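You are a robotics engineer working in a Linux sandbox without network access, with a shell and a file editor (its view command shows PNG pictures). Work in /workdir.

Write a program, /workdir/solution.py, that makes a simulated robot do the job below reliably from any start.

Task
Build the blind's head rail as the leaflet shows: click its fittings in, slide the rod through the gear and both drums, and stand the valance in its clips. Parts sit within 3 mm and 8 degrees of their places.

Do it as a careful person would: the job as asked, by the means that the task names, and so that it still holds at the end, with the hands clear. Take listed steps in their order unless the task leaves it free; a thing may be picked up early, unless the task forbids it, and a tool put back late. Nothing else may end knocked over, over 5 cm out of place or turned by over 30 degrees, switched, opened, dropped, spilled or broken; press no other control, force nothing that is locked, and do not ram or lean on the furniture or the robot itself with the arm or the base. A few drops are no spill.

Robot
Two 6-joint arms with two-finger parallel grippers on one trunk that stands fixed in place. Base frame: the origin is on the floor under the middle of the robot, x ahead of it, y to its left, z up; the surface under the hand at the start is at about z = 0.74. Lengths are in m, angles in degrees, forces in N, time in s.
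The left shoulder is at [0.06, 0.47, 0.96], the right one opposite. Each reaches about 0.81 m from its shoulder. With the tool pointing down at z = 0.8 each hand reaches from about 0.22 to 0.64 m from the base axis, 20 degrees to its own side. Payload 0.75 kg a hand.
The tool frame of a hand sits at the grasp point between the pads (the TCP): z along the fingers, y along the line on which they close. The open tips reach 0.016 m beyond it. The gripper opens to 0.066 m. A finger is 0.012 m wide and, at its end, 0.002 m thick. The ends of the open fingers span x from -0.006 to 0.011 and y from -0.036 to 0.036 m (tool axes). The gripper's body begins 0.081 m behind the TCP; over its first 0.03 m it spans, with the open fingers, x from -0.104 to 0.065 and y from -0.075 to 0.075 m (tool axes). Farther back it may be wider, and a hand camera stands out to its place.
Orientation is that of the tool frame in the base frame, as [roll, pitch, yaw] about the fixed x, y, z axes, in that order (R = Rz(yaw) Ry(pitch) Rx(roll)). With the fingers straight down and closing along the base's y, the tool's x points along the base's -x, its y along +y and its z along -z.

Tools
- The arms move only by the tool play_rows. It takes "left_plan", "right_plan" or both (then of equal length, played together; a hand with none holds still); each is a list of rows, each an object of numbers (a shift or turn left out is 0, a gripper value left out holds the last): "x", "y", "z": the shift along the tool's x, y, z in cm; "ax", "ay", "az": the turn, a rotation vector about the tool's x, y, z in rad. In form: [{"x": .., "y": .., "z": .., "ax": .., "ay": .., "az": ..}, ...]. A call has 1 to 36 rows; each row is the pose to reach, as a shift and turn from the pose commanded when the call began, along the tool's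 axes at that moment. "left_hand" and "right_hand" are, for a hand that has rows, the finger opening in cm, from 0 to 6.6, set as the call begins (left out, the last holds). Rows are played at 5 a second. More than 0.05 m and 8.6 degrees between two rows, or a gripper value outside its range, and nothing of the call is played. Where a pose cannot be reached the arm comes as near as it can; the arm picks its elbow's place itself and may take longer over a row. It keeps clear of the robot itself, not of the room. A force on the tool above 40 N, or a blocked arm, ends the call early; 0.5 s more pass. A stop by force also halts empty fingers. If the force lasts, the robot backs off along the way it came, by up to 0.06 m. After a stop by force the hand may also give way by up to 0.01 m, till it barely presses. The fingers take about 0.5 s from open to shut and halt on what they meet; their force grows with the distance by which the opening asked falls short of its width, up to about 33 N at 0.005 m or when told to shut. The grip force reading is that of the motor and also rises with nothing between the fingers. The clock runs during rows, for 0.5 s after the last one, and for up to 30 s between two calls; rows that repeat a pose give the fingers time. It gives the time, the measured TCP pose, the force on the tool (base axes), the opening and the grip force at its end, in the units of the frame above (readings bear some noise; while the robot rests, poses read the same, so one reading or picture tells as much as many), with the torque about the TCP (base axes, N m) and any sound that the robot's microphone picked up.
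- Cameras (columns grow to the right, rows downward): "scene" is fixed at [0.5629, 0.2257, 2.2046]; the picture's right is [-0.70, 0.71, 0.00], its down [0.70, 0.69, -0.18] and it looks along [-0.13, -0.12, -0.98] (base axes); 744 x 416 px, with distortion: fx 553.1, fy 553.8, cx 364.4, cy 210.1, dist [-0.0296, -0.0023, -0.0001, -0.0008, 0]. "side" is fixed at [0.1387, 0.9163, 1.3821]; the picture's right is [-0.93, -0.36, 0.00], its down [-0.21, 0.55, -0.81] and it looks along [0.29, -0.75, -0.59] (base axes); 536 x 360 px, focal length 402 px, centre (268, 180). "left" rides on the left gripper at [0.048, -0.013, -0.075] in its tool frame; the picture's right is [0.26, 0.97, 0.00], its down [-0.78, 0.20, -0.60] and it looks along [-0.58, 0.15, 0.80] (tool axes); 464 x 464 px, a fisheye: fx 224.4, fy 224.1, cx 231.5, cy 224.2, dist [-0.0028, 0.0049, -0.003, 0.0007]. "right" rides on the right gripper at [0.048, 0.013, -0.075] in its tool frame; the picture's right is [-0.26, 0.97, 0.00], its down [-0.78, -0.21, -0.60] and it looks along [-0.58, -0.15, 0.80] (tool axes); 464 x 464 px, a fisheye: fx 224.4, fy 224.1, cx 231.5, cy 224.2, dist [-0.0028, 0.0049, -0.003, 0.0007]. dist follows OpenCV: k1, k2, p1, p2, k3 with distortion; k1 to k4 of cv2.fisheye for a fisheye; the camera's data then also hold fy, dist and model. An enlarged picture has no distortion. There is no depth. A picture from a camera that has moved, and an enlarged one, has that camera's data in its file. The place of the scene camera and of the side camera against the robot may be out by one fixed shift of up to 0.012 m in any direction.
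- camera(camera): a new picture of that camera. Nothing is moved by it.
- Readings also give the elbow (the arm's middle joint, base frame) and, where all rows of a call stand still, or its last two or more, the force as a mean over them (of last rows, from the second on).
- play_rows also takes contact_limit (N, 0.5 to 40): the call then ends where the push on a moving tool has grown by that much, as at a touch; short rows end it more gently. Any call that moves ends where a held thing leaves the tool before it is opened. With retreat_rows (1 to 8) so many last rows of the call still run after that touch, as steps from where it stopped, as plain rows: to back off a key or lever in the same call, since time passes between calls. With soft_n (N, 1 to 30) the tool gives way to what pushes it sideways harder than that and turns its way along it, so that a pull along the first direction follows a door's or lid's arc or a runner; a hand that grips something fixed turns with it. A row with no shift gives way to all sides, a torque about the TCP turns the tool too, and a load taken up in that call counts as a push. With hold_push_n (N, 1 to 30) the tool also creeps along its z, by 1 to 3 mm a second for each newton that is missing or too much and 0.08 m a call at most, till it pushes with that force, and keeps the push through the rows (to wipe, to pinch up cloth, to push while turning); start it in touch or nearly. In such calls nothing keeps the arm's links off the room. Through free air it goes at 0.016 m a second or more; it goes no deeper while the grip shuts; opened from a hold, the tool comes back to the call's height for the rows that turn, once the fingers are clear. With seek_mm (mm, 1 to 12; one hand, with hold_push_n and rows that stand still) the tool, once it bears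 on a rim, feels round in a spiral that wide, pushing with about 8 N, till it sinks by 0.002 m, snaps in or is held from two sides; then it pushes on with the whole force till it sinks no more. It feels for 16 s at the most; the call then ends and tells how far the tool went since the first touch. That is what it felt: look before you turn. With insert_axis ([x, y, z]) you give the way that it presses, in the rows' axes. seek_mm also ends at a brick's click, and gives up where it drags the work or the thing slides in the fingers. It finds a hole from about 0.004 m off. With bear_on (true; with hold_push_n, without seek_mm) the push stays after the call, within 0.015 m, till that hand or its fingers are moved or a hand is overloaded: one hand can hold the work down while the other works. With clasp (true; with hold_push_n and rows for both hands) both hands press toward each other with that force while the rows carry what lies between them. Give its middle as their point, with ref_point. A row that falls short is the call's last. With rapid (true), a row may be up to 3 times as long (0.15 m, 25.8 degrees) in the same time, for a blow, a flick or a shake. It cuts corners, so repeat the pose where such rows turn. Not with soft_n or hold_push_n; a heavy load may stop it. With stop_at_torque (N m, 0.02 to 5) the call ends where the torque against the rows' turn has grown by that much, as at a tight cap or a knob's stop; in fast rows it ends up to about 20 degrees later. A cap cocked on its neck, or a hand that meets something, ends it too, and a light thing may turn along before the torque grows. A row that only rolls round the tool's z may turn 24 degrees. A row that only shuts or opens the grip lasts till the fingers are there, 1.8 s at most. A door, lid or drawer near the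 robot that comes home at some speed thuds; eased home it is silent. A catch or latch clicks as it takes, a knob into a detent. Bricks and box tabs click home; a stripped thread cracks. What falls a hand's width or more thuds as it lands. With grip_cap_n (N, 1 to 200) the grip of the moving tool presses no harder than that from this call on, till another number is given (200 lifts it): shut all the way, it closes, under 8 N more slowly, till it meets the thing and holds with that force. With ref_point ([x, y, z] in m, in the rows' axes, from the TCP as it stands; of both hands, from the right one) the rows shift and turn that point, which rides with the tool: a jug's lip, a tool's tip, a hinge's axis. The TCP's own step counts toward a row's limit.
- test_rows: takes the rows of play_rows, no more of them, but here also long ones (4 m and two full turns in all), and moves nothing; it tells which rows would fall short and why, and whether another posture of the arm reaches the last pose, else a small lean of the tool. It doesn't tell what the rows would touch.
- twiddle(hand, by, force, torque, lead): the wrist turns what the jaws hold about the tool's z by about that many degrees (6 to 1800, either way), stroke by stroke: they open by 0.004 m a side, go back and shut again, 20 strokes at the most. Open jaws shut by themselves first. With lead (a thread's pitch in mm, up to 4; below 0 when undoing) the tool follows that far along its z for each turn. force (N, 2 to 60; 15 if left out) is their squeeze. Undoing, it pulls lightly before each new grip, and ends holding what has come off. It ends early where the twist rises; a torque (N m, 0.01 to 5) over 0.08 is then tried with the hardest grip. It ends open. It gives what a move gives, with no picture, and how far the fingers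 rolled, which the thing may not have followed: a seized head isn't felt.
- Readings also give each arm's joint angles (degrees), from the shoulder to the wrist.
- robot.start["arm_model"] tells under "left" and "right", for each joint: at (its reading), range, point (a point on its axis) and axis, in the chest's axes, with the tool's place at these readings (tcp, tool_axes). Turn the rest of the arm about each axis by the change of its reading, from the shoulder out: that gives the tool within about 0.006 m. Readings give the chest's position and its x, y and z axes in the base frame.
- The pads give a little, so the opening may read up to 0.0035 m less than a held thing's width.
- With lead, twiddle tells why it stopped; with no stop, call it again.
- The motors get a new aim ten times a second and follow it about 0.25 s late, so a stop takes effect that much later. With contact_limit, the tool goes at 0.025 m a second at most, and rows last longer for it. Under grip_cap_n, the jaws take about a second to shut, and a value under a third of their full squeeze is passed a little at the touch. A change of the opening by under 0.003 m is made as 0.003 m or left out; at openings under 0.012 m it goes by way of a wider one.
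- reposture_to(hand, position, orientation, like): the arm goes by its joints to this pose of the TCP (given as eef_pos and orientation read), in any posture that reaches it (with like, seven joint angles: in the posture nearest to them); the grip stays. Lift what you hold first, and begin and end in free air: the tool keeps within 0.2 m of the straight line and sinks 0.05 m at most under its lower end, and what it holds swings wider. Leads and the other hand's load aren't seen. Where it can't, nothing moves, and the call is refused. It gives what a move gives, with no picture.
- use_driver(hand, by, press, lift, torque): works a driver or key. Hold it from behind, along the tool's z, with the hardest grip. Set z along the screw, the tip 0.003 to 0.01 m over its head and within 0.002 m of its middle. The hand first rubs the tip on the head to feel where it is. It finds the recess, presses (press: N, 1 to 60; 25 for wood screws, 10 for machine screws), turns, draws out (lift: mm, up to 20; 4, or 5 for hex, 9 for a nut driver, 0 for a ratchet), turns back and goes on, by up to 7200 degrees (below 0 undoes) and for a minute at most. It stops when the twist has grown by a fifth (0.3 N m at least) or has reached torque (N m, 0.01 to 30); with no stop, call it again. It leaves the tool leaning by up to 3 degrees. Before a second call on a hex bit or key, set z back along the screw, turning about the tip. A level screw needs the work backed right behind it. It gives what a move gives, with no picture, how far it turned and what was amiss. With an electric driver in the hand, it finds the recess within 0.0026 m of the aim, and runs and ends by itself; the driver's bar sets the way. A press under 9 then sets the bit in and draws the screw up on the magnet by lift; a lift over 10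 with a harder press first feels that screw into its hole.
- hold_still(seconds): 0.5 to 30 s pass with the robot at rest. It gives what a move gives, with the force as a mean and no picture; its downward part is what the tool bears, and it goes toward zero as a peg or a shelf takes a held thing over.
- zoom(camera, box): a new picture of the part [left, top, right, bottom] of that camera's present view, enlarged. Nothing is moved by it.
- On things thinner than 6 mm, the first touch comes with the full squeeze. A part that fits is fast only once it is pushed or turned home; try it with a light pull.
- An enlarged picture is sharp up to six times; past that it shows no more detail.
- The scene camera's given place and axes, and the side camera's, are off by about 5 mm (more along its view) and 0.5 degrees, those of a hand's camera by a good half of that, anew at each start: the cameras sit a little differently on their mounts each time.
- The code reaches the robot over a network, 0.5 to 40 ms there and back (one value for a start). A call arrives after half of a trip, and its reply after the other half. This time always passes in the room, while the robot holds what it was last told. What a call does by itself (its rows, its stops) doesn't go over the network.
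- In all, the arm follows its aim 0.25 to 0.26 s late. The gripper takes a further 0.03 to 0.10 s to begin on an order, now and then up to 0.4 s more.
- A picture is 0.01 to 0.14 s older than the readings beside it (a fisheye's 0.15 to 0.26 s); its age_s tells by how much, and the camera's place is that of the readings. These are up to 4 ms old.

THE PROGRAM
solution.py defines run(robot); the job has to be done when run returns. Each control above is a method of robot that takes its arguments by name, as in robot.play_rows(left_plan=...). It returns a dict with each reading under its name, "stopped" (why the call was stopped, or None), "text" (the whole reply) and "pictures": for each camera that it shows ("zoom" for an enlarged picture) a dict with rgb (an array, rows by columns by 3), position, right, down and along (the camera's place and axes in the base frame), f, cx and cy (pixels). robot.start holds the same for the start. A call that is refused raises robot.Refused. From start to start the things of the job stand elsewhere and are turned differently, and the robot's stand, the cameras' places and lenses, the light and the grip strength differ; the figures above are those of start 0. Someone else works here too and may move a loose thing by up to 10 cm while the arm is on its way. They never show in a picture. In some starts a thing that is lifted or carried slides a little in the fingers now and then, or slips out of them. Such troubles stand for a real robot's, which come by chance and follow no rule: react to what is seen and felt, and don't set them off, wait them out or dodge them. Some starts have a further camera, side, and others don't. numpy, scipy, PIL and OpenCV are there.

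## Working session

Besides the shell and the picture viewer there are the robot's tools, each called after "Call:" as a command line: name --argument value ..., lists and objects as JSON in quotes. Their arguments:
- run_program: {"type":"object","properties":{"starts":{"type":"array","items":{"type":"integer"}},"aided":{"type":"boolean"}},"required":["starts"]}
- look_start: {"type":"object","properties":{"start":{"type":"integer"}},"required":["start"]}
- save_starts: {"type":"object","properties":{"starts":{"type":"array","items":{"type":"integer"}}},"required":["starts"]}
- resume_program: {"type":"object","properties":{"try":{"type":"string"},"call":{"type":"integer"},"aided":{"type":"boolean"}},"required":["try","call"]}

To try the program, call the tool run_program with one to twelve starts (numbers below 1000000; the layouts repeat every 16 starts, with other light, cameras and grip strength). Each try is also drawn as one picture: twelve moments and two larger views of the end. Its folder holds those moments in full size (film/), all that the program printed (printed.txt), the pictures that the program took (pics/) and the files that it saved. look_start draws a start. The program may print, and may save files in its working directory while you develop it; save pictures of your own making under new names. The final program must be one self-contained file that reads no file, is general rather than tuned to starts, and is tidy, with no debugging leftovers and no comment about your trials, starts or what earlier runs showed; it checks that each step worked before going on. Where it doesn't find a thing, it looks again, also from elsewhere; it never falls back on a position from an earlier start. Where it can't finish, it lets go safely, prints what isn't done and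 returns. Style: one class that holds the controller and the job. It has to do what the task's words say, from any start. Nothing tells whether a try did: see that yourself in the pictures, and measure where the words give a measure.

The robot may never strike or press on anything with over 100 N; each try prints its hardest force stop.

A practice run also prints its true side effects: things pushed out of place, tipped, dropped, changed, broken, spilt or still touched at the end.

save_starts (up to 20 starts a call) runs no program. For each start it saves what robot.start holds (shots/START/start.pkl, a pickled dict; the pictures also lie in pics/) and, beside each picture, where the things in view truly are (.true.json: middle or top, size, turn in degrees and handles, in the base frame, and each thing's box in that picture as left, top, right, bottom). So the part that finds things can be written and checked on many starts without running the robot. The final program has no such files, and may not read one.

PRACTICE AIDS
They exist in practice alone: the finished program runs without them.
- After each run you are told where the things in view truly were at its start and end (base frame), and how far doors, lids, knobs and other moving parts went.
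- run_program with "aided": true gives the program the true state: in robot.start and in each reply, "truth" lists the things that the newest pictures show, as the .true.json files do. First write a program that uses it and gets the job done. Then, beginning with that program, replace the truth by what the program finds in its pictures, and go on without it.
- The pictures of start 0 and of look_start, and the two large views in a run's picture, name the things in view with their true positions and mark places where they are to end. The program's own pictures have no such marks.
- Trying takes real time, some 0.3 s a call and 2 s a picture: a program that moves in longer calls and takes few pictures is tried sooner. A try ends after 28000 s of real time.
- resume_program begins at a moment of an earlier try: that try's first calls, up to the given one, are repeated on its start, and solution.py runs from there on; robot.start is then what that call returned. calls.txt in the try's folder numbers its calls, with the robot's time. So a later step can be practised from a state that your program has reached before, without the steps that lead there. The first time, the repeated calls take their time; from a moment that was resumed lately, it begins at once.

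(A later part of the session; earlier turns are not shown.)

```bash
cd /workdir && cat src/a_geom.py src/b_fit.py src/c_arm.py
```

```text
import itertools
import math
from types import SimpleNamespace as Record

import cv2
import numpy as np
from scipy.spatial import ConvexHull
from scipy.spatial.transform import Rotation

MM = 0.001
DEG = math.pi / 180
X, Y, Z = np.eye(3)


# ---------------------------------------------------------------- rigid poses

def unit(v):
    return v / (np.linalg.norm(v, axis=-1, keepdims=True) + 1e-12)


def rotation(vector):
    return cv2.Rodrigues(np.asarray(vector, float))[0]


def rotvec(matrix):
    sine = 0.5 * np.array([matrix[2, 1] - matrix[1, 2], matrix[0, 2] - matrix[2, 0], matrix[1, 0] - matrix[0, 1]])
    size, cosine = math.sqrt(sine @ sine), 0.5 * (matrix[0, 0] + matrix[1, 1] + matrix[2, 2] - 1)
    if cosine < -0.9:
        return Rotation.from_matrix(matrix[:3, :3]).as_rotvec()
    return sine * (math.atan2(size, cosine) / size) if size > 1e-12 else sine


def pose(position=(0, 0, 0), axes=None):
    out = np.eye(4)
    out[:3, 3] = position
    if axes is not None:
        out[:3, :3] = axes
    return out


def shift(x=0.0, y=0.0, z=0.0):
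    """A shift given in mm."""
    return pose((x * MM, y * MM, z * MM))


def turn(axis, degrees):
    return pose(axes=rotation(axis * degrees * DEG))


def inverse(frame):
    return pose(-frame[:3, :3].T @ frame[:3, 3], frame[:3, :3].T)


def apply(frame, points):
    return np.asarray(points) @ frame[:3, :3].T + frame[:3, 3]


def nudge(frame, step):
    """The frame shifted by step[:3] and turned about its own origin by step[3:], both in the outer axes."""
    return pose(frame[:3, 3] + step[:3], rotation(step[3:]) @ frame[:3, :3])


def gap(goal, frame):
    """The step that nudges the frame onto the goal."""
    return np.concatenate([goal[:3, 3] - frame[:3, 3], rotvec(goal[:3, :3] @ frame[:3, :3].T)])


def cross_matrix(v):
    return np.array([[0, -v[2], v[1]], [v[2], 0, -v[0]], [-v[1], v[0], 0]])


# ---------------------------------------------------------------- solids made of convex pieces (corners in mm)

def box(xs, ys, zs):
    return np.array([(x, y, z) for x in xs for y in ys for z in zs], float)


def prism(span, outline):
    """An outline in (y, z), drawn out along x."""
    return np.array([(x, y, z) for x in span for y, z in outline], float)


def barrel(profile, y=0.0, z=0.0, sides=24):
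    """A round piece along x, from a list of (x, radius)."""
    angles = np.arange(sides) * 2 * math.pi / sides
    return np.array([(x, y + r * math.sin(a), z + r * math.cos(a)) for x, r in profile for a in angles])


def mirrored(piece, x=1, y=1):
    return piece * np.array([x, y, 1.0])


def piece_depths(body, points):
    """For each point and piece, how far the point lies outside the piece (below zero: inside)."""
    return np.maximum.reduceat(points @ body.planes[:, :3].T + body.planes[:, 3], body.starts, axis=1)


def solid(pieces, fillet=0.0, spacing=1.0):
    """A body with the planes of its pieces and with samples along the edges that a camera can show."""
    planes, starts, edges, corners, splits = [], [], [], [], []
    for piece in pieces:
        piece = np.asarray(piece, float) * MM
        hull = ConvexHull(piece)
        starts.append(len(planes))
        for plane in hull.equations:
            if all(plane[:3] @ other[:3] < 1 - 1e-7 for other in planes[starts[-1]:]):
                planes.append(plane)
        for face, others in enumerate(hull.neighbors):
            for k, other in enumerate(others):
                first, second = hull.equations[face, :3], hull.equations[other, :3]
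                if other > face and first @ second < 1 - 1e-7:
                    edges.append((np.delete(hull.simplices[face], k) + len(corners), first, second))
        corners.extend(piece)
        splits.append(len(corners))
    corners = np.array(corners)
    rows = []
    for (a, b), first, second in edges:
        count = max(1, int(np.linalg.norm(corners[b] - corners[a]) / (spacing * MM)))
        rows += [(a, b, (k + 0.5) / count, *first, *second) for k in range(count)]
    rows = np.array(rows)
    body = Record(planes=np.array(planes), starts=np.array(starts), corners=corners, splits=splits[:-1], spacing=spacing * MM)
    ends, part = rows[:, :2].astype(int), rows[:, 2:3]
    points = corners[ends[:, 0]] * (1 - part) + corners[ends[:, 1]] * part
    along, first, second = unit(corners[ends[:, 1]] - corners[ends[:, 0]]), rows[:, 3:6], rows[:, 6:9]
    across = np.cross(along, first)
    filled = sum(piece_depths(body, points + 0.1 * MM * (math.cos(a) * first + math.sin(a) * across)).min(1) < 0
                 for a in (np.arange(16) + 0.5) * math.pi / 8)
    sharp = (first * second).sum(1) < 0.9
    keep = np.where(sharp, (filled != 8) & (filled < 15), filled <= 8)
    body.points, body.along, body.first, body.second = points[keep], along[keep], first[keep], second[keep]
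    body.ends, body.part = ends[keep], part[keep]
    body.sharp, body.hollow = sharp[keep], filled[keep] > 8
    body.fillet = np.where(body.sharp & ~body.hollow, fillet * MM, 0.0)[:, None]
    body.rank = (np.arange(keep.sum()) * 0.6180339887) % 1
    body.low, body.high = corners.min(0), corners.max(0)
    body.centre, body.radius = (body.low + body.high) / 2, np.linalg.norm(body.high - body.low) / 2
    return body


def clearance(points, obstacles, most=0.02):
    """How far each point lies from the obstacles, a list of (body, pose), up to a limit."""
    room, low, high = np.full(len(points), most), points.min(0), points.max(0)
    for body, frame in obstacles:
        centre = apply(frame, body.centre)
        if np.linalg.norm(centre - np.clip(centre, low, high)) < body.radius + most:
            local = (points - frame[:3, 3]) @ frame[:3, :3]
            near = ((local > body.low - most) & (local < body.high + most)).all(1)
            if near.any():
                room[near] = np.minimum(room[near], piece_depths(body, local[near]).min(1))
    return room


def blocked(body, eye, points):
    """Which sight lines from the eye to the points (both in the body's frame) pass through the body."""
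    out = np.zeros(len(points), bool)
    rays = points - eye
    with np.errstate(divide='ignore', invalid='ignore'):
        a, b = (body.low - eye) / rays, (body.high - eye) / rays
        near = np.maximum(np.minimum(a, b).max(1), 0) < np.minimum(np.maximum(a, b).min(1), 1)
        if near.any():
            slope = rays[near].astype(np.float32) @ body.planes[:, :3].T.astype(np.float32) + np.float32(1e-12)
            cut = -(body.planes[:, :3] @ eye + body.planes[:, 3]).astype(np.float32) / slope
            enter = np.maximum.reduceat(np.where(slope < 0, cut, 0), body.starts, axis=1)
            leave = np.minimum.reduceat(np.where(slope > 0, cut, 1), body.starts, axis=1)
            out[near] = (np.maximum(enter, 0) < np.minimum(leave, 1)).any(1)
    return out


# ---------------------------------------------------------------- cameras

def camera_pose(picture):
    axes = np.array([picture['right'], picture['down'], picture['along']], float).T
    u, _, vt = np.linalg.svd(axes)
    return pose(picture['position'], u @ vt)


def project(picture, points):
    """Pixels of points that are given in the camera's frame."""
    x, y, z = points[..., 0], points[..., 1], points[..., 2]
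    model, k = picture.get('model'), picture.get('dist')
    if model == 'fisheye':
        r = np.hypot(x, y) + 1e-12
        angle = np.arctan2(r, z)
        a2 = angle * angle
        scale = angle * (1 + a2 * (k[0] + a2 * (k[1] + a2 * (k[2] + a2 * k[3])))) / r
        x, y = x * scale, y * scale
    else:
        z = np.maximum(z, 1e-4)
        x, y = x / z, y / z
        if k is not None:
            r2 = np.minimum(x * x + y * y, 2.0)
            gain = 1 + r2 * (k[0] + r2 * (k[1] + r2 * k[4]))
            x, y = (x * gain + 2 * k[2] * x * y + k[3] * (r2 + 2 * x * x),
                    y * gain + k[2] * (r2 + 2 * y * y) + 2 * k[3] * x * y)
    return np.stack([picture['f'] * x + picture['cx'] - 0.5,
                     picture.get('fy', picture['f']) * y + picture['cy'] - 0.5], -1)


def in_picture(picture, points, pixels, margin=4):
    height, width = picture['rgb'].shape[:2]
    inside = ((pixels[..., 0] > margin) & (pixels[..., 0] < width - 1 - margin) & (pixels[..., 1] > margin)
              & (pixels[..., 1] < height - 1 - margin) & (points[..., 2] > 0.01))
    if picture.get('model') == 'fisheye':
        inside &= np.hypot(pixels[..., 0] - picture['cx'], pixels[..., 1] - picture['cy']) < 1.04 * picture['f']
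    return inside


def sample(image, pixels):
    pixels = np.asarray(pixels, np.float32)
    flat = pixels.reshape(-1, 1, 2) if pixels.ndim == 2 else pixels
    out = cv2.remap(image, flat[..., 0], flat[..., 1], cv2.INTER_LINEAR, borderMode=cv2.BORDER_REPLICATE)
    return out[:, 0] if pixels.ndim == 2 else out


# ---------------------------------------------------------------- fitting the edges of solids to a picture

def prepare(picture):
    """Adds the smoothed picture and its colour gradients, scaled so that 1 is a faint edge."""
    if 'slopes' not in picture:
        raw = np.asarray(picture['rgb'], np.float32)
        smooth = cv2.GaussianBlur(raw, (0, 0), 0.8)
        slopes = [cv2.Sobel(smooth, cv2.CV_32F, 1 - k, k, scale=0.125) for k in (0, 1)]
        size = np.sqrt((slopes[0] ** 2 + slopes[1] ** 2).mean(2))
        noise = float(np.percentile(size[::3, ::3], 35))
        picture.update(smooth=smooth, slopes=slopes,
                       faint=0.4 + 2.0 * noise + 0.012 * cv2.blur(smooth.mean(2), (5, 5)))
    return picture


def edge_samples(picture, items, index, step=3.0, most=500):
    """The visible edge samples of one of the items, a list of (body, its pose in the camera's frame)."""
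    body, frame = items[index][:2]
    eye = inverse(frame)[:3, 3]
    sight = eye - body.points
    first, second = (sight * body.first).sum(1), (sight * body.second).sum(1)
    distance = np.linalg.norm(sight, axis=1)
    outline = first * second < 0
    density = body.spacing * picture['f'] / distance / step
    chosen = np.flatnonzero((outline | (body.sharp & (first > 0))) & (body.rank < density))
    seen = apply(frame, body.points[chosen])
    chosen = chosen[in_picture(picture, seen, project(picture, seen))]
    if len(chosen) > 2 * most:
        chosen = chosen[body.rank[chosen] < np.minimum(density[chosen], 1) * 2 * most / len(chosen)]
    sight, n1, n2 = unit(sight[chosen]), body.first[chosen], body.second[chosen]
    outward = unit(np.cross(body.along[chosen], sight))
    outward *= np.sign((outward * (n1 + n2)).sum(1, keepdims=True) + 1e-12)
    probes = apply(frame, body.points[chosen] + 0.3 * MM * sight + 0.05 * MM * unit(n1 + n2))
    clear = np.ones(len(chosen), bool)
    for other, place, *_ in items:
        back = inverse(place)
        clear[clear] = ~blocked(other, back[:3, 3], apply(back, probes[clear]))
    clear &= np.linalg.norm(np.cross(body.along[chosen], sight), axis=1) > 0.3
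    bulge = np.where(outline[chosen, None], outward, unit(n1 + n2))
    core = (n1 + n2) / np.maximum(1 + (n1 * n2).sum(1, keepdims=True), 0.5)
    points = body.points[chosen] + body.fillet[chosen] * (bulge - core)
    weight = np.where(body.hollow[chosen], 0.4, np.where(outline[chosen], 1.0, 0.6))
    chosen = chosen[clear]
    return Record(index=chosen, points=points[clear], along=body.along[chosen], outward=outward[clear],
                  weight=weight[clear], outline=outline[chosen] & ~body.hollow[chosen])


def edge_geometry(picture, frame, edges):
    """Pixels, outward normals in the picture, and how a nudge of the pose moves each sample along its normal."""
    points = apply(frame, edges.points)
    pixels = project(picture, points)
    rates = np.stack([project(picture, points + 1e-6 * axis) - pixels for axis in (X, Y, Z)], -1) * 1e6
    tangent = unit(np.einsum('nij,nj->ni', rates, edges.along @ frame[:3, :3].T))
    normal = np.stack([-tangent[:, 1], tangent[:, 0]], -1)
    pull = np.einsum('ni,nij->nj', normal, rates)
    sign = np.sign((pull * (edges.outward @ frame[:3, :3].T)).sum(1, keepdims=True) + 1e-12)
    pull *= sign
    return pixels, normal * sign, np.hstack([pull, np.cross(points - frame[:3, 3], pull)])


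def edge_profiles(picture, pixels, normal, reach):
    """How clearly the picture shows an edge of each sample's direction, pixel by pixel along its normal."""
    offsets = np.arange(-reach, reach + 1, dtype=np.float32)
    spots = pixels[:, None] + offsets[None, :, None] * normal[:, None]
    gx, gy = (np.mean([sample(slope, spots + run * normal[:, None, ::-1] * (1, -1)) for run in range(-4, 5, 2)], axis=0)
              for slope in picture['slopes'])
    nx, ny = normal[:, None, :1].astype(np.float32), normal[:, None, 1:].astype(np.float32)
    across = np.sqrt(((gx * nx + gy * ny) ** 2).mean(2))
    along = np.sqrt(((gy * nx - gx * ny) ** 2).mean(2))
    strength = (np.maximum(across - 1.2 * along, 0) / sample(picture['faint'], spots))[:, 1:-1]
    left, middle, right = across[:, :-2], across[:, 1:-1], across[:, 2:]
    peak = (middle >= left) & (middle > right)
    fine = 0.5 * (left - right) / np.minimum(left - 2 * middle + right, -1e-6)
    quality = strength ** 2 / (0.25 + strength ** 2) * (0.7 + 0.3 * np.tanh(strength / 4))
    return offsets[1:-1] + np.clip(fine, -0.5, 0.5), np.where(peak, quality, 0)


def match_edges(picture, items, frames, samples, reach):
    """For all samples: the candidate edges, and the rates by which the items' nudges move the samples."""
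    rows, offsets, qualities = [], [], []
    for k, (frame, edges) in enumerate(zip(frames, samples)):
        if len(edges.points):
            pixels, normal, rates = edge_geometry(picture, frame, edges)
            offset, quality = edge_profiles(picture, pixels, normal, reach)
            row = np.zeros((len(rates), 6 * len(frames)))
            row[:, 6 * k:6 * k + 6] = rates
            rows.append(row)
            offsets.append(offset)
            qualities.append(quality)
    return np.vstack(rows), np.vstack(offsets), np.vstack(qualities)


def best_match(offsets, qualities, moved, width):
    miss = offsets - moved[:, None]
    support = qualities * np.exp(-0.5 * (miss / width) ** 2)
    best = support.argmax(1)[:, None]
    return np.take_along_axis(miss, best, 1)[:, 0], np.take_along_axis(support, best, 1)[:, 0]


def fit_edges(picture, items, count, spread, search=True, trust=0.05):
    """Fits the first `count` items to the picture; the others only hide things.

    `spread` maps independent unit errors to the items' nudges. The result holds the fitted poses, the
    information that the picture gives on their nudges, and for each item the share of its edges that were found.
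    """
    prepare(picture)
    start = [item[1] for item in items[:count]]

    def placed(errors):
        steps = (spread @ errors).reshape(-1, 6)
        return [nudge(frame, step) for frame, step in zip(start, steps)]

    def visible(frames, step, most):
        scene = [(item[0], frame) for item, frame in zip(items, frames)] + list(items[count:])
        return [edge_samples(picture, scene, k, step, most) for k in range(count)]

    def descend(errors, rates, offsets, qualities, weight, widths):
        change = np.zeros(len(errors))
        for width in widths:
            miss, support = best_match(offsets, qualities, rates @ change, width)
            pull = weight * support / (support + 0.25) * trust * 4 / width ** 2
            change += np.linalg.solve(rates.T @ (rates * pull[:, None]) + np.eye(len(errors)),
                                      rates.T @ (pull * miss) - errors - change)
        miss, support = best_match(offsets, qualities, rates @ change, widths[-1])
        merit = (weight * support).sum() * trust * 4 - 0.5 * (errors + change) @ (errors + change)
        return errors + change, merit

    guesses = [np.zeros(spread.shape[1])]
    samples = visible(start, 5.0, 160)
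    if sum(len(edges.points) for edges in samples) < 8:
        return None
    if search:
        guesses += coarse_guesses(picture, start, samples, spread)
    outcomes = []
    for errors in guesses:
        frames = placed(errors)
        if errors.any():
            samples = visible(frames, 5.0, 160)
        if sum(len(edges.points) for edges in samples) >= 8:
            weight = np.concatenate([edges.weight for edges in samples])
            for reach, widths in ((9, (3.0, 2.5, 2.0)), (5, (1.6, 1.2, 1.0))):
                rates, offsets, qualities = match_edges(picture, items, placed(errors), samples, reach)
                errors, merit = descend(errors, rates @ spread, offsets, qualities, weight, widths)
            outcomes.append((merit, errors))
    errors = max(outcomes, key=lambda outcome: outcome[0])[1]
    samples = visible(placed(errors), 2.5, 450)
    weight = np.concatenate([edges.weight for edges in samples])
    if len(weight) < 8:
        return None
    for widths in ((1.2, 1.0, 0.8), (0.8, 0.7, 0.7)):
        rates, offsets, qualities = match_edges(picture, items, placed(errors), samples, 4)
        before = errors
        errors, _ = descend(errors, rates @ spread, offsets, qualities, weight, widths)
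    miss, support = best_match(offsets, qualities, rates @ spread @ (errors - before), 0.8)
    pull = weight * support / (support + 0.25) * trust * 4 / 0.7 ** 2
    owner = np.concatenate([np.full(len(edges.points), k) for k, edges in enumerate(samples)])
    amount = np.bincount(owner, weight, count)
    return Record(frames=placed(errors), errors=errors, information=rates.T @ (rates * pull[:, None]),
                  gradient=rates.T @ (pull * miss), amount=amount, samples=samples, miss=miss, support=support,
                  found=np.bincount(owner, weight * support, count) / np.maximum(amount, 1e-9))


def direction_maps(picture, window, cell):
    """For eight directions: how clearly each cell of the window shows an edge that runs that way."""
    gx, gy = (slope[window] for slope in picture['slopes'])
    xx, yy, xy = (a[..., 0] * b[..., 0] + a[..., 1] * b[..., 1] + a[..., 2] * b[..., 2]
                  for a, b in ((gx, gx), (gy, gy), (gx, gy)))
    size = np.hypot(xx - yy, 2 * xy) + np.float32(1e-6)
    strength = size / (3 * picture['faint'][window] ** 2)
    quality = strength / (3 + strength) * (0.6 + 0.4 * strength / (40 + strength))
    cosine, sine = (xx - yy) / size, 2 * xy / size
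    maps = []
    for k in range(8):
        match = np.maximum(cosine * np.float32(math.cos(k * math.pi / 4)) + sine * np.float32(math.sin(k * math.pi / 4)), 0)
        maps.append(cv2.dilate(quality * match * match, np.ones((cell, cell), np.uint8), anchor=(0, 0))[::cell, ::cell])
    return np.stack(maps, -1)


def coarse_guesses(picture, frames, samples, spread, keep=3):
    """Errors within the spread under which the samples fall near edges of their own direction."""
    pixels, normals, rates = [], [], []
    for k, (frame, edges) in enumerate(zip(frames, samples)):
        if len(edges.points):
            here, normal, _ = edge_geometry(picture, frame, edges)
            steps = [project(picture, apply(nudge(frame, 1e-5 * step), edges.points)) - here for step in np.eye(6)]
            pixels.append(here)
            normals.append(normal)
            rates.append(np.stack(steps, -1) * 1e5 @ spread[6 * k:6 * k + 6])
    pixels, normals, rates = np.vstack(pixels), np.vstack(normals), np.vstack(rates)
    weight = np.concatenate([edges.weight for edges in samples]).astype(np.float32)
    _, sizes, axes = np.linalg.svd(rates.reshape(-1, rates.shape[2]) / math.sqrt(len(rates)), full_matrices=False)
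    axes, sizes = axes[sizes > 0.3], sizes[sizes > 0.3]
    if not len(sizes) or sizes[0] < 0.8:
        return []
    rates = (rates @ axes.T).astype(np.float32)
    reach = min(3.5 * sizes[0] + 6, 120)
    left, top = np.maximum(pixels.min(0) - reach, 0).astype(int)
    right, bottom = (pixels.max(0) + reach).astype(int)
    cell = 2 if sizes[0] > 4 else 1
    maps = direction_maps(picture, (slice(top, bottom), slice(left, right)), cell)
    direction = np.rint(np.arctan2(normals[:, 1], normals[:, 0]) * 8 / math.pi).astype(int)[:, None] % 8
    base = ((pixels - (left, top) + 0.5) / cell).astype(np.float32)
    random = np.random.default_rng(0)
    crowd = random.normal(size=(1500, len(sizes))) * 1.25
    for width in np.geomspace(max(sizes[0] / 3.5, 1.8), 1.3, 4):
        span = 2 * int(0.7 * width / cell + 0.5) + 1
        field = cv2.GaussianBlur(cv2.dilate(maps, np.ones((span, span), np.uint8)), (0, 0), 0.6 * width / cell)
        field -= 0.5 * cv2.blur(field, (4 * span + 5, 4 * span + 5))
        u, v = (np.clip(base[:, k:k + 1] + rates[:, k] @ (crowd.T / cell).astype(np.float32), 0,
                        field.shape[1 - k] - 1).astype(np.int32) for k in (0, 1))
        merit = weight @ field[v, u, direction] / weight.sum() - 0.002 * (crowd ** 2).sum(1)
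        order, leaders = np.argsort(-merit)[:300], []
        while len(order) and len(leaders) < 10:
            leaders.append(crowd[order[0]])
            order = order[np.linalg.norm((crowd[order] - leaders[-1]) * sizes, axis=1) > 1.5 * width]
        scatter = np.minimum(0.8 * width / sizes, 0.8)
        crowd = np.vstack([leaders] + [leader + random.normal(size=(90, len(sizes))) * scatter for leader in leaders])
    return [leader @ axes for leader in leaders[:keep]]


# ---------------------------------------------------------------- the arms: turning base, shoulder, elbow, ball wrist

USED_JOINTS = [0, 1, 3, 4, 5, 6]
FRICTION = np.array([0.30, 0.58, 0.40, 0.10, 0.10, 0.35]) * DEG     # how far a moving joint trails its aim
GIVE = np.array([1.33, 0.21, 0.24, 0.90, 0.45, 5.00]) * DEG         # how far a joint yields to 1 N m
DOWN = pose(axes=np.diag([-1.0, 1.0, -1.0]))


def arm_chain(model, chest):
    """An arm's measures, with joint angles that count in the same sense on both sides."""
    points, side = np.array(model['point']), math.copysign(1, model['axis'][0][2])
    signs, upper = np.array([side, 1, 1, side, 1, side]), points[3] - points[1]
    limits = np.array(model['range'])[USED_JOINTS] * signs[:, None] * DEG
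    return Record(signs=signs, shoulder=np.asarray(chest) + points[1], upper=np.linalg.norm(upper),
                  fore=np.linalg.norm(points[5] - points[3]), hand=np.linalg.norm(model['tcp'] - points[5]),
                  kink=math.atan2(upper @ np.cross(model['axis'][1], Z), upper[2]) - model['at'][1] * DEG,
                  low=limits.min(1), high=limits.max(1))


def spin_y(angle):
    c, s = math.cos(angle), math.sin(angle)
    return np.array([[c, 0, s], [0, 1, 0], [-s, 0, c]])


def spin_z(angle):
    c, s = math.cos(angle), math.sin(angle)
    return np.array([[c, -s, 0], [s, c, 0], [0, 0, 1]])


def links(chain, q):
    """The tool's pose, and for each joint its axis and a point on it."""
    base = spin_z(q[0])
    elbow = chain.shoulder + (base @ spin_y(q[1] + chain.kink))[:, 2] * chain.upper
    fore = base @ spin_y(q[1] + q[2])
    wrist = elbow + fore[:, 2] * chain.fore
    rolled = fore @ spin_z(q[3])
    tool = rolled @ spin_y(q[4]) @ spin_z(q[5])
    axes = np.array([Z, base[:, 1], base[:, 1], fore[:, 2], rolled[:, 1], tool[:, 2]])
    points = np.array([chain.shoulder, chain.shoulder, elbow, wrist, wrist, wrist])
    return pose(wrist + tool[:, 2] * chain.hand, tool), axes, points


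def forward(chain, q):
    return links(chain, q)[0]


def joint_rates(chain, q, point):
    """How each joint nudges a frame at this point that rides on the tool."""
    _, axes, points = links(chain, q)
    return np.vstack([np.cross(axes, point - points).T, axes.T])


def solve_joints(chain, tools):
    """The joints for tool poses, elbow up and wrist bent down, limits aside. Out of reach, the arm is stretched."""
    x, y, z = np.moveaxis(tools[..., :3, 3] - tools[..., :3, 2] * chain.hand - chain.shoulder, -1, 0)
    bend = np.arccos(np.clip((x * x + y * y + z * z - chain.upper ** 2 - chain.fore ** 2) / (2 * chain.upper * chain.fore), -1, 1))
    swing = np.arctan2(y, x)
    lean = np.arctan2(np.hypot(x, y), z) - np.arctan2(np.sin(bend), chain.upper / chain.fore + np.cos(bend))
    (c0, c1), (s0, s1) = np.cos([swing, lean + bend])[..., None], np.sin([swing, lean + bend])[..., None]
    out, up = c0 * tools[..., 0, :3] + s0 * tools[..., 1, :3], tools[..., 2, :3]
    u, v, w = c1 * out - s1 * up, c0 * tools[..., 1, :3] - s0 * tools[..., 0, :3], s1 * out + c1 * up
    return np.stack([swing, lean - chain.kink, bend + chain.kink, np.arctan2(v[..., 2], u[..., 2]),
                     np.arccos(np.clip(w[..., 2], -1, 1)), np.arctan2(w[..., 1], -w[..., 0])], -1)


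def strain(chain, q):
    """How awkward these postures are; infinite for those that leave no room to correct."""
    low, high = chain.low + 8 * DEG, chain.high - 8 * DEG
    low[[0, 2, 4]], high[:2] = (-100 * DEG, 16 * DEG + chain.kink, 13 * DEG), (100 * DEG, chain.high[1] - 2.5 * DEG)
    spare = np.minimum(q - low, high - q).min(-1)
    return np.where(spare > 0, np.maximum(1 - spare / (22 * DEG), 0) ** 2 + np.maximum(1 - spare / (4 * DEG), 0), np.inf)


def sag(chain, q):
    """How far the arm's own weight bends each joint past its aim."""
    tool, axes, points = links(chain, q)
    shoulder, _, elbow, wrist = points[:4]
    hand = wrist + 0.105 * tool[:3, 2] - 0.007 * tool[:3, 0]
    weights = np.array([[0, 0, 0], [5.6, 5.0, 4.9], [0, 5.0, 4.9], [0, 0, 4.9], [0, 0, 4.9], [0, 0, 4.9]])
    centres = np.array([shoulder + 0.67 * (elbow - shoulder), elbow + 0.62 * (wrist - elbow), hand])
    levers = weights @ centres - weights.sum(1, keepdims=True) * points
    return GIVE * (axes[:, 1] * levers[:, 0] - axes[:, 0] * levers[:, 1])
```

```bash
cd /workdir && cat src/d_shapes.py src/e_find.py
```

```text
# ---------------------------------------------------------------- the gripper (mm, in the tool's frame)

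TABLE = 0.74
OPEN = 0.066
CRUISE = TABLE + 0.075          # the height at which the hand and its load pass over the work
TIP = shift(3.8, 0, 15.6)       # the middle between the fingertips


def finger_pieces():
    """The finger on the +y side of the shut gripper."""
    def corners(x, z, outer):
        return [(x, 0.098 * (15.65 - z) - 0.1, z), (x, outer, z)]

    front, back = corners(19.2, -38.5, 25.7), corners(-22.9, -44.6, 28.5)
    knuckle = [p for a in np.arange(24) * math.pi / 12 for p in corners(21.1 + 7.8 * math.sin(a), 7.8 * math.cos(a) - 51.3, 24.2)]
    root = front + corners(-22.9, -44.6, 24.2) + corners(-26.3, -56, 24.2) + corners(21.1, -56, 24.2)
    return [np.vstack([box((-1.4, 9.0), (-0.1, 0.02), (15.65,)), front, back]), np.array(knuckle), np.array(root)]


def hand_probes():
    """Points on the hand's surface: their places, how they move with the opening, and the room that each needs."""
    rows = []
    for depth in (0, 2, 4.5, 7, 10, 13, 16, 20, 24, 28, 33, 38, 44, 50, 57, 65, 74, 85):
        x0, x1, y0, y1 = (np.interp(depth, (0, 54, 62, 85), side) for side in
                          ((-2, -21.5, -26, -27), (9.5, 21, 29, 27), (0, 5.3, 6, 6), (0.8, 26, 26, 24)))
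        xs = np.linspace(x0, x1, 5)
        ring = [(x, y1) for x in xs] + [(x, y0) for x in xs[::2]] + [(x, (y0 + y1) / 2) for x in (x0, x1)]
        rows += [(x, side * y, 15.65 - depth, side / 2, max(depth - 25, 0) * 0.06) for x, y in ring for side in (1, -1)]
    body = [box(np.linspace(-27, 27, 4), np.linspace(-75, 75, 11), (-81,)), box((-27, 27), (-75, -38, 0, 38, 75), (-105,)),
            box((43, 54, 65), (-24, -8, 8, 24), (-73, -90)), box((-104, -85, -66, -47), (-21, 0, 21), (-94, -125)),
            box((-35, 35), (-35, 35), (-140, -175, -215))]
    rows = np.array(rows + [(*point, 0, 5) for point in np.vstack(body)])
    return Record(points=rows[:, :3] * MM, spread=rows[:, 3:4] * Y, room=rows[:, 4] * MM)


def hand_points(tool, opening):
    return apply(tool, HAND.points + HAND.spread * opening)


def hand_room(tool, opening, obstacles, care=1.0):
    """How much room the hand has to spare in this pose."""
    points = hand_points(tool, opening)
    return (np.minimum(clearance(points, obstacles), points[:, 2] - TABLE + 1.5 * MM) - care * HAND.room).min()


FINGERS = [solid([mirrored(piece, 1, side) for piece in finger_pieces()]) for side in (1, -1)]
FINGER_ROOTS = [solid([box((-24, 19), (-side * 6, side * 22), (-81, -54))], spacing=20) for side in (1, -1)]
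PALM = solid([box((-27, 30), (-75, 75), (-110, -80))], spacing=20)
HAND = hand_probes()
PLATFORM = solid([box((-200, 185), (-605, 605), (780, 835))], spacing=50)


# ---------------------------------------------------------------- the kit (mm; x along the rail, z up)

def both_ways(piece, x=-1, y=1):
    return [piece, mirrored(piece, x, y)]


def rail_pieces():
    ribs = (-220.6, -205.2, -187.2, -157.1, -121.8, -77.7, 77.7, 121.8, 150.1, 186.3, 205.2, 220.6)
    nubs = [x + side * 10.9 for x in (-139, 0, 139) for side in (1, -1)]
    return ([box((-222, 222), (-28.5, 28.5), (0, 1.9))] + both_ways(box((-222, 222), (26.1, 28.5), (0, 39.8)), 1, -1)
            + [box((x - 1, x + 1), (-15.1, 15.1), (1.9, 7.5)) for x in ribs]
            + [box((x - 1.5, x + 1.5), (-28.5, -26.1), (39.8, 42.5)) for x in nubs])


def rest_pieces():
    blocks = [((-13, 63), (0, 6)), ((-12.9, 8.6), (6, 16)), ((-12.9, -5.3), (6, 22.2)), ((5.3, 8.6), (6, 22.2)),
              ((33.4, 39.4), (6, 25.8)), ((47.3, 53.4), (6, 25.8))]
    return [box((-110, 110), (15.2, 35), (0, 6))] + [p for ys, zs in blocks for p in both_ways(box((110, 130), ys, zs))]


def board_pieces():
    return ([box((-150, 150), (-30, 30), (0, 6)), box((-6, 144), (0, 1.8), (6, 40))]
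            + [box((x - 12.5, x + 12.5), (y - 0.8, y + 0.8), (6, 8.6)) for x in (-115, -40) for y in (-12.8, 12.8)])


def cradle_pieces():
    post = prism((15, 20), [(7.55, 3.2), (20.1, 3.2), (20.1, 34.6), (11, 34.6), (7.55, 24.7)])
    return ([box((-20, 20), (-25, 25), (0, 3.2))] + both_ways(box((15, 20), (-7.55, 7.55), (3.2, 13.4)))
            + both_ways(post) + both_ways(mirrored(post, 1, -1)))


def clip_pieces():
    span = (-7.9, 7.9)
    return [prism(span, [(-3, 0), (0, 4.1), (0, 42), (-1.4, 42), (-3, 40.4)]), box(span, (0, 6.4), (38.2, 42)),
            prism(span, [(3.3, 38.2), (6.4, 38.2), (6.4, 26.1), (4.6, 26.1), (3.3, 28.6)]), box(span, (-13.1, -3), (0, 4.1)),
            prism(span, [(-13.1, 4.1), (-10, 4.1), (-10, 16.2), (-12, 21.2), (-13.1, 21.2)])]


def resting_poses(body, twins):
    """The poses in which the body can lie on a level top, the steadiest first."""
    cells = np.random.default_rng(0).uniform(body.low, body.high, (4000, 3))
    middle = cells[piece_depths(body, cells).min(1) < 0].mean(0)
    planes, found = ConvexHull(body.corners).equations, []
    for plane in planes[np.argsort(-(planes[:, :3] @ middle + planes[:, 3]))]:
        down = plane[:3]
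        if any((twin[:3, :3] @ down) @ other[2, :3] < -0.97 for _, other in found for twin in twins):
            continue
        forth = unit(np.cross(Y if abs(down[1]) < 0.8 else Z, -down))
        frame = pose((0, 0, -plane[3]), [forth, np.cross(-down, forth), -down])
        corners = apply(frame, body.corners)
        foot = ConvexHull(corners[corners[:, 2] < 0.01 * MM, :2]).equations
        margin = -(foot[:, :2] @ apply(frame, middle)[:2] + foot[:, 2]).max()
        if margin > 0.8 * MM:
            frame[:2, 3] = -apply(frame, body.centre)[:2]
            found.append((margin / apply(frame, middle)[2], frame))
    return [frame for _, frame in sorted(found, key=lambda one: -one[0])]


def kind(name, pieces, tint, fillet=0.0, spacing=1.0, twins=(), rolls=False, count=1, rests=None, usual=1, steady=1):
    """A kind of thing. Its twins are the turns about its middle that leave it looking the same.

    Of its rests, the first `usual` are those in which it is mostly found, and the first `steady` are fit to put it down in.
    """
    body = solid(pieces, fillet, spacing)
    twins = [np.eye(4)] + [pose(body.centre) @ turn(axis, 180) @ pose(-body.centre) for axis in twins]
    return Record(name=name, body=body, tint=np.float32(tint), twins=twins, rolls=rolls, count=count, usual=usual,
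                  steady=steady, long=body.radius > 0.1, rests=rests or resting_poses(body, twins))


# A tint is a list of shades: (brightness, red, blue) against the table in logarithms, then their spreads.
WHITE = [(0.6, -0.13, 0.09, 0.4, 0.05, 0.07)]
GREY = [(0.4, -0.18, 0.16, 0.35, 0.05, 0.06)]
CREAM = [(0.67, -0.1, -0.01, 0.3, 0.04, 0.06)]
BLUE = [(0.0, -0.58, 0.52, 0.45, 0.2, 0.16)]
WOOD = [(0.4, 0.065, -0.16, 0.25, 0.04, 0.08), (-0.35, 0.2, -0.38, 0.3, 0.05, 0.1)]
BLACK = [(-0.25, -0.125, 0.125, 0.35, 0.05, 0.06), (-1.15, -0.04, 0.06, 0.3, 0.08, 0.1)]
BRASS = [(0.1, 0.04, -0.6, 0.5, 0.07, 0.2)]
ORANGE = [(0.4, 0.01, -0.18, 0.25, 0.035, 0.06), (0.5, 0.14, -0.32, 0.25, 0.06, 0.2), (-0.1, 0.29, -0.7, 0.3, 0.05, 0.18),
          (-0.85, 0.41, -1.0, 0.35, 0.08, 0.22)]

LEVEL = [np.eye(4)]
RAIL = kind('head rail', rail_pieces(), WHITE, 0.3, 1.5, rests=LEVEL)
REST = kind('rest', rest_pieces(), WOOD, 0.0, 1.5, rests=LEVEL)
BOARD = kind('board', board_pieces(), WOOD, 0.0, 1.5, rests=LEVEL)
LEAFLET = kind('leaflet', [prism((-210, 210), [(0, 0), (148, 257), (149, 256.4), (1, 0)])], WHITE, 0.0, 3.0, rests=LEVEL)
ROD = kind('tilt rod', [barrel([(-176, 1.5), (-168, 3.2), (168, 3.2), (176, 1.5)], sides=16)], GREY, 0.0, 1.5,
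           rolls=True, rests=[shift(z=3)])
VALANCE = kind('valance', [box((-225, 225), (-3, 3), (0, 52))], WHITE, 0.3, 1.5, (Z,), rests=LEVEL)
GEAR = kind('tilt gear', [box((-13, 13), (-25, 25), (0, 8.4)), barrel([(-13, 13), (13, 13)], 0, 20.6)]
            + both_ways(box((-11.2, 11.2), (10.7, 22.8), (8.4, 28.8)), 1, -1), GREY, 0.8, twins=(Z,), steady=2)
LOCK = kind('cord lock', [box((-16, 16), (-25, 25), (0, 8.3))] + both_ways(box((12.3, 16), (-20, 20), (8.3, 31.7)))
            + both_ways(barrel([(-12.3, 4.8), (12.3, 4.8)], 8.1, 23.6, 16), 1, -1), BLACK + BRASS, 0.5, twins=(Z,), steady=3)
CRADLE = kind('drum cradle', cradle_pieces(), CREAM, 0.3, twins=(Z,), count=2, steady=3)
DRUM = kind('ladder drum', [barrel([(-20, 7), (20, 7)]), barrel([(-13.5, 11.6), (-12, 13), (12, 13), (13.5, 11.6)])],
            BLUE, twins=(X, Y, Z), rolls=True, count=2, rests=[shift(z=13), shift(z=20) @ turn(Y, 90)])
COVER = kind('drum cover', [box((-21, 21), (-22, 22), (7.3, 9.7)), box((-4.9, 4.9), (-14.7, 14.7), (9.7, 19.8))]
             + both_ways(prism((15, 20), [(-9.2, 7.3), (9.2, 7.3), (-7, 0), (7, 0)])), GREY, 0.3, twins=(Z,), count=2)
PLATE = kind('end plate', [box((-5.5, 5.5), (-25.5, 25.5), (0, 36.7))], BLACK, 0.3, twins=(X, Y, Z), count=2, steady=2)
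CLIP = kind('valance clip', clip_pieces(), ORANGE, 0.2, 0.7, count=3, usual=2, steady=2)
CLIP.rests.sort(key=lambda rest: -abs(rest[2, 0]))
FITTINGS = [GEAR, LOCK, CRADLE, DRUM, COVER, PLATE, CLIP]


# ---------------------------------------------------------------- how the parts can be held, and where they go

def grips(kind, pinches):
    """All ways to hold a thing, from pinches given as (middle, closing axis, width, cost).

    Each way has the tool's pose in the thing's frame, with the fingertips a little past the pinch's middle.
    """
    found = {}
    for middle, axis, width, cost in pinches:
        for twin, side, angle in itertools.product(kind.twins, (1, -1), np.arange(0, 360, 7.5)):
            closing = side * twin[:3, :3] @ axis
            forth = rotation(closing * angle * DEG) @ np.roll(axis, 1)
            tool = pose(apply(twin, np.array(middle) * MM) + 3 * MM * forth,
                        np.array([np.cross(closing, forth), closing, forth]).T) @ inverse(TIP)
            if piece_depths(kind.body, hand_points(tool, width * MM)).min() > -0.5 * MM:
                found[tuple(np.round(tool, 4).flat)] = tool, width * MM, cost
    tools, widths, costs = map(np.array, zip(*found.values()))
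    return Record(tools=tools, widths=widths, costs=costs, twists=np.zeros((len(tools), 3)))


def twisted(ways):
    """These grips with the fingers askew on the thing: not fit for placing it exactly, but they reach more."""
    rows = []
    for tool, width, cost in zip(ways.tools, ways.widths, ways.costs):
        for roll, degrees in itertools.product((1, 2), (-38, -26, -16, -8, 8, 16, 26, 38)):
            twist, span = np.roll(tool[:3, 1], roll) * degrees * DEG, (width + 0.01 * math.sin(abs(degrees) * DEG)) / math.cos(degrees * DEG)
            if span < OPEN - 5 * MM:
                rows.append((nudge(tool @ TIP, (0, 0, 0, *twist)) @ inverse(TIP), span, cost + 2 + abs(degrees) / 8, twist @ tool[:3, :3]))
    return Record(**dict(zip(('tools', 'widths', 'costs', 'twists'), map(np.array, zip(*rows)))))


GEAR.grips = grips(GEAR, [((0, 0, 14), X, 26, 0), ((0, 0, 27), X, 26, 0.6), ((0, 0, 19), Y, 45.6, 0)])
LOCK.grips = grips(LOCK, [((0, 0, 18), X, 32, 0), ((0, 0, 26), X, 32, 0.4), ((0, 0, 4.2), Y, 50, 1)])
CRADLE.grips = grips(CRADLE, [((0, 0, 11), X, 40, 0), ((0, 13, 20), X, 40, 0.7), ((0, 14.5, 28), X, 40, 1.2),
                              ((17.5, 0, 18), Y, 40.2, 2)])
DRUM.grips = grips(DRUM, [((0, 0, 0), Y, 26, 0), ((0, 0, 0), X, 40, 2)])
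COVER.grips = grips(COVER, [((0, 0, 16), X, 9.8, 0), ((0, 0, 16), Y, 29.4, 0.3), ((0, 0, 8.5), Y, 44, 2), ((0, 0, 6), X, 42, 2)])
PLATE.grips = grips(PLATE, [((0, 0, 22), X, 11, 0), ((0, 0, 30), X, 11, 0.4), ((0, 0, 18.35), Y, 51, 0.3),
                            ((1.5, 0, 22), Y, 51, 0), ((0, 0, 18.35), Z, 36.7, 0.5)])
CLIP.grips = grips(CLIP, [((0, 1.7, 34), Y, 9.4, 0), ((2, 1.7, 36), Y, 9.4, 0.3), ((-2, 1.7, 36), Y, 9.4, 0.3),
                          ((0, -6.55, 11), Y, 13.1, 1), ((0, -1, 21), Z, 42, 2)])
VALANCE.grips = grips(VALANCE, [((x, 0, 45), Y, 6, x / 60) for x in (0, 30, 60)])
RAIL.grips = grips(RAIL, [((x, -27.3, 34), Y, 2.4, abs(x) / 60) for x in (-90, -60, -30, 30, 60, 90)])


def rod_grips(places, rolls, leans):
    """Ways to hold the rod from above, with the hand leaning toward its rear end."""
    ways = np.array(list(itertools.product(places, rolls, leans)))
    tools = [shift(x) @ turn(X, roll) @ turn(Y, -lean) @ DOWN @ shift(z=4) @ inverse(TIP) for x, roll, lean in ways]
    return Record(tools=np.array(tools), widths=np.full(len(ways), 6 * MM), costs=np.abs(ways[:, 0] + 25) / 100, twists=0 * ways)


ROD.grips = rod_grips((0, -25, -50), range(-45, 46, 15), range(0, 46, 5))
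ROD_PULLS = rod_grips((0,), (-15, 0, 15), (0, 10, 20, 30)).tools
ROD_TIP, ROD_AXIS = 176, 23.7
HOLES = (-185, -120, 80)        # where the holes of the gear and of the drums begin along the rail
ON_REST = [(ROD, shift(0, 0, 19)), (VALANCE, shift(0, 43.3, 6))]
ON_FIN = [shift(x, 0.9, 6) @ turn(Z, yaw) @ shift(y=-1.9) for x in range(15, 130, 18) for yaw in (0, 180)]     # for clips
FIN_GATES = ((34, -2), (8, 0))


def leaflet_steps():
    """Each step has a kind of thing, its seat on the rail, and the gates on its way down to there.

    A gate is a narrow gap: how high above its seat the thing is when it gets there, and how far aside it should be.
    """
    inside = ((37, 0), (4.5, 0))
    rows = [('the', GEAR, (-172.2, 0, 3), inside), ('the', LOCK, (168.2, 0, 3), inside)]
    for kind, z, gates in ((CRADLE, 3, inside), (DRUM, 23.8, ((21, 0),)), (COVER, 30.6, ((7, 0),))):
        rows += [('the left', kind, (-99.8, 0, z), gates), ('the right', kind, (99.8, 0, z), gates)]
    rows += [('the', ROD, (-24, 0, ROD_AXIS), ()), ('the left', PLATE, (-213, 0, 3), inside), ('the right', PLATE, (213, 0, 3), inside)]
    rows += [(which, CLIP, (x, -28.5, 1.6), ((38, -2), (13, 0))) for which, x in (('the left', -139), ('the middle', 0), ('the right', 139))]
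    rows += [('the', VALANCE, (0, -35, 5.7), ((38, -3), (17, 0.5)))]
    return [Record(name=f'{which} {kind.name}', kind=kind, seat=shift(*place), gates=gates, clicks=kind not in (DRUM, ROD, VALANCE))
            for which, kind, place, gates in rows]


STEPS = leaflet_steps()


# ---------------------------------------------------------------- finding things in a view from above

GRAIN = 0.8 * MM                            # the size of a pixel on the table
WORK_AREA = (0.15, 0.86, -0.46, 0.82)       # x from, x to, y from, y to


def overhead(views, area):
    """Joins pictures from one place, a list of (picture, camera pose), into one that looks straight down."""
    eye = views[0][1][:3, 3]
    xs, ys = np.arange(area[1], area[0], -GRAIN), np.arange(area[3], area[2], -GRAIN)
    grid = np.stack(np.broadcast_arrays(xs[:, None], ys[None], TABLE), -1)
    total, weights = np.zeros(grid.shape, np.float32), np.zeros(grid.shape[:2], np.float32)
    coarse = cv2.resize(grid, None, fx=0.25, fy=0.25, interpolation=cv2.INTER_AREA)
    for picture, camera in views:
        points = apply(inverse(camera), coarse)
        pixels = project(picture, points)
        inside = in_picture(picture, points, pixels, 1).astype(np.uint8)
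        weight = np.minimum(cv2.distanceTransform(inside, cv2.DIST_L1, 3), 6) ** 2 * (picture['f'] / 1000) ** 8
        pixels, weight = (cv2.resize(a.astype(np.float32), None, fx=4, fy=4) for a in (pixels, weight))
        window = np.s_[:min(len(xs), len(weight)), :min(len(ys), weight.shape[1])]
        total[window] += (sample(picture['rgb'], pixels) * weight[..., None])[window]
        weights[window] += weight[window]
    valid = weights > 0
    rgb = total / np.where(valid, weights, 1)[..., None]
    rgb[~valid] = np.median(rgb[::5, ::5][valid[::5, ::5]], axis=0)
    return dict(rgb=rgb, valid=valid, position=eye, right=-Y, down=-X, along=-Z, f=(eye[2] - TABLE) / GRAIN,
                cx=(ys[0] - eye[1]) / GRAIN + 0.5, cy=(xs[0] - eye[0]) / GRAIN + 0.5)


def spot_at(picture, camera, pixel, height):
    """The point on the table under the place, this high above it, that a pixel of a view from above shows."""
    ray = camera[:3, :3] @ (pixel[0] + 0.5 - picture['cx'], pixel[1] + 0.5 - picture['cy'], picture['f'])
    return camera[:3, 3] + ray * (TABLE + height - camera[2, 3]) / ray[2] - height * Z


def silhouette(picture, body, frame, mask=None, value=1):
    """The pixels that a body covers; its pose is given in the camera's frame."""
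    mask = np.zeros(picture['rgb'].shape[:2], np.uint8) if mask is None else mask
    for corners in np.split(project(picture, apply(frame, body.corners)), body.splits):
        cv2.fillConvexPoly(mask, cv2.convexHull(np.rint(np.clip(corners, -4000, 4000) * 8).astype(np.int32)), value, shift=3)
    return mask


def outline_matches(picture, camera, body, frames, reach, cell, others=()):
    """Slides each of these poses over the table, and gives the best place of each with how well its edges match."""
    if ('maps', cell) not in picture:
        maps = direction_maps(prepare(picture), np.s_[:, :], cell)
        maps = cv2.GaussianBlur(cv2.dilate(maps, np.ones((2, 2), np.uint8), anchor=(1, 1)), (0, 0), 0.8)
        picture['maps', cell] = np.ascontiguousarray((maps - 0.5 * cv2.blur(maps, (11, 11))).transpose(2, 0, 1))
    span, back, matches = int(reach / GRAIN / cell), inverse(camera), []
    maps = picture['maps', cell]
    for frame in frames:
        edges = edge_samples(picture, [(body, back @ frame), *others], 0, 3.0, 70)
        if len(edges.points) < 10:
            continue
        pixels, normals, _ = edge_geometry(picture, back @ frame, edges)
        directions = np.rint(np.arctan2(normals[:, 1], normals[:, 0]) * 8 / math.pi).astype(int) % 8
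        score = np.zeros((2 * span + 1, 2 * span + 1), np.float32)
        for (u, v), direction, weight in zip(((pixels + 0.5) / cell + 0.5).astype(int) - span, directions, edges.weight):
            patch = maps[direction, max(v, 0):max(v + 2 * span + 1, 0), max(u, 0):max(u + 2 * span + 1, 0)]
            score[max(-v, 0):max(-v, 0) + patch.shape[0], max(-u, 0):max(-u, 0) + patch.shape[1]] += np.float32(weight) * patch
        v, u = np.unravel_index(score.argmax(), score.shape)
        step = camera[:3, :2] @ (u - span, v - span) * cell * (camera[2, 3] - frame[2, 3] - 0.01) / picture['f']
        matches.append((score.max() / edges.weight.sum(), pose((*step[:2], 0)) @ frame))
    return sorted(matches, key=lambda match: -match[0])


def lying_spread(camera, frame, place, spin, lift=0.1, tilt=0.1):
    """The spread, in the camera's axes, of a pose that may be off along the table (mm, degrees)."""
    return np.kron(np.eye(2), camera[:3, :3].T) @ np.diag(np.array([place, place, lift, tilt, tilt, spin]) * np.repeat([MM, DEG], 3))


def tints(picture):
    """Each pixel's colour against the table's around it."""
    if 'tints' not in picture:
        red, green, blue = np.log(prepare(picture)['smooth'][::2, ::2] + 4).transpose(2, 0, 1)
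        colour = np.stack([(red + green + blue) / 3, red - green, blue - green], -1)
        valid = picture['valid'][::2, ::2]
        small, known = colour[::4, ::4], valid[::4, ::4]
        points = small[known][::7] / (0.25, 0.03, 0.04)
        table = np.broadcast_to(points[np.argmax([(np.abs(points - p).max(1) < 1).sum() for p in points[::20]]) * 20]
                                * (0.25, 0.03, 0.04), small.shape)
        for _ in range(2):
            weight = (known & (np.abs(small - table) < (0.35, 0.06, 0.08)).all(2)).astype(np.float32)[..., None]
            table = ((cv2.GaussianBlur(small * weight, (0, 0), 10) + 0.01 * table)
                     / (cv2.GaussianBlur(weight, (0, 0), 10)[..., None] + 0.01))
        picture['tints'] = (colour - cv2.resize(table.astype(np.float32), colour.shape[1::-1])) * valid[..., None]
    return picture['tints']


def likeness(picture, kind):
    """How much each pixel, at half the picture's size, has this kind's colour rather than the table's."""
    def distance(shade):
        return cv2.transform(((tints(picture) - shade[:3]) / shade[3:]) ** 2, np.ones((1, 3)))

    if kind.name not in picture:
        own = np.exp(-np.min([distance(shade) for shade in kind.tint], axis=0) / 4)
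        picture[kind.name] = own * (1 - np.exp(-distance(np.float32([0, 0, 0, 0.25, 0.04, 0.05])) / 3))
    return picture[kind.name]


def colour_spots(picture, camera, kind, free, most):
    """Places and turns at which a patch of this kind's colour and size stands out from what is around it."""
    field = cv2.resize((likeness(picture, kind) - 0.3 * kind.long) * free, None, fx=0.5, fy=0.5, interpolation=cv2.INTER_AREA)
    middle = np.array(field.shape[::-1]) * 2
    spot = spot_at(picture, camera, middle, 0)
    best, turns = np.zeros_like(field), np.zeros_like(field)
    for yaw in range(-126, -53, 4) if kind.long else range(0, 180, 30):
        shape = silhouette(picture, kind.body, inverse(camera) @ pose(spot) @ turn(Z, yaw) @ kind.rests[0])
        shape = cv2.resize(shape.astype(np.float32), field.shape[::-1], interpolation=cv2.INTER_AREA)
        ring = cv2.dilate(shape, np.ones((9, 9), np.uint8)) - cv2.dilate(shape, np.ones((3, 3), np.uint8))
        left, top, width, height = cv2.boundingRect(np.vstack([cv2.findNonZero(ring), [[middle // 4]]]).astype(np.int32))
        kernel = (shape / shape.sum() - ring / ring.sum())[top:top + height, left:left + width]
        score = cv2.filter2D(field, -1, kernel, anchor=tuple(int(v) for v in middle // 4 - (left, top)),
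                             borderType=cv2.BORDER_CONSTANT)
        turns[score > best], best = yaw, np.maximum(best, score)
    spots = []
    while len(spots) < most and best.max() > 0.08:
        v, u = np.unravel_index(best.argmax(), best.shape)
        spots.append((spot_at(picture, camera, (4 * u + 2, 4 * v + 2), 0), float(turns[v, u])))
        cv2.circle(best, (int(u), int(v)), 9, 0, -1)
    return spots


def near_board(known, point):
    """Whether a small thing at this point may be lying on the board or leaning on it."""
    return any(body is BOARD.body and (np.abs(apply(inverse(frame), point)[:2]) < body.high[:2] + 0.028).all()
               for body, frame in known)


def sighting(picture, camera, kind, spot, yaw, known, free):
    """The pose near a spot in which this kind of thing explains the picture best, or None."""
    back, best = inverse(camera), None
    others = [(body, back @ frame) for body, frame in known if body is not BOARD.body
              and np.linalg.norm(apply(frame, body.centre) - spot) < body.radius + 0.1]
    yaws = yaw + np.arange(-6, 6.1, 1) if kind.long else range(0, 180 if kind.rolls else 360, 10)
    leaning = not kind.long and near_board(known, spot)
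    for rank, rest in enumerate(kind.rests):
        frames = [pose(spot + leaning * 0.003 * Z) @ turn(Z, angle) @ rest for angle in yaws]
        matches = outline_matches(picture, camera, kind.body, frames, 0.06 if kind.long else 0.02, 2, others)
        for match, frame in matches[:6 if leaning else 3]:
            if match < 0.15 or (best and match < 0.8 * best.match):
                break
            spread = lying_spread(camera, frame, 2, 1 if kind.long else 6, *((3, 10) if leaning else ()))
            fit = fit_edges(picture, [(kind.body, back @ frame), *others], 1, spread, leaning or kind.long)
            if fit is not None:
                shape = silhouette(picture, kind.body, fit.frames[0])
                colour = float(likeness(picture, kind)[(shape[::2, ::2] > 0) & free].sum() / (shape[::2, ::2].sum() + 1))
                merit = math.sqrt(fit.amount[0]) * (fit.found[0] - 0.22) * min(colour / 0.35, 1) * (1 if rank < kind.usual else 0.85)
                if best is None or merit > best.merit:
                    best = Record(kind=kind, frame=camera @ fit.frames[0], found=fit.found[0], colour=colour, merit=merit,
                                  match=match, shape=shape, leaning=leaning)
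    return best


def find_things(picture, camera, wanted, known):
    """Looks for the wanted kinds (one entry for each thing) apart from the known things, a list of (body, pose)."""
    wanted, taken = list(wanted), np.zeros(picture['rgb'].shape[:2], np.uint8)
    under, margin = taken.copy(), np.ones((5, 5), np.uint8)
    for body, frame in known:
        silhouette(picture, body, inverse(camera) @ frame, under if body is BOARD.body else taken)
    colour = tints(picture)
    wooden = (cv2.dilate(under, margin)[::2, ::2] > 0) & (colour[..., 1] < 0.2 - 0.17 * colour[..., 0]) & (colour[..., 2] < 0)
    free = ((cv2.dilate(taken, margin) == 0) & picture['valid'])[::2, ::2] & ~wooden
    sightings = [sighting(picture, camera, kind, spot, yaw, known, free) for kind in {id(kind): kind for kind in wanted}.values()
                 for spot, yaw in colour_spots(picture, camera, kind, free, 2 if kind.long else 6)]
    found = []
    for seen in sorted(filter(None, sightings), key=lambda seen: -seen.merit):
        fresh = (seen.shape > taken).sum() > 0.6 * seen.shape.sum()
        if fresh and seen.merit > 1.2 and any(kind is seen.kind for kind in wanted):
            wanted.pop([kind is seen.kind for kind in wanted].index(True))
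            taken |= seen.shape
            found.append(seen)
    return found
```

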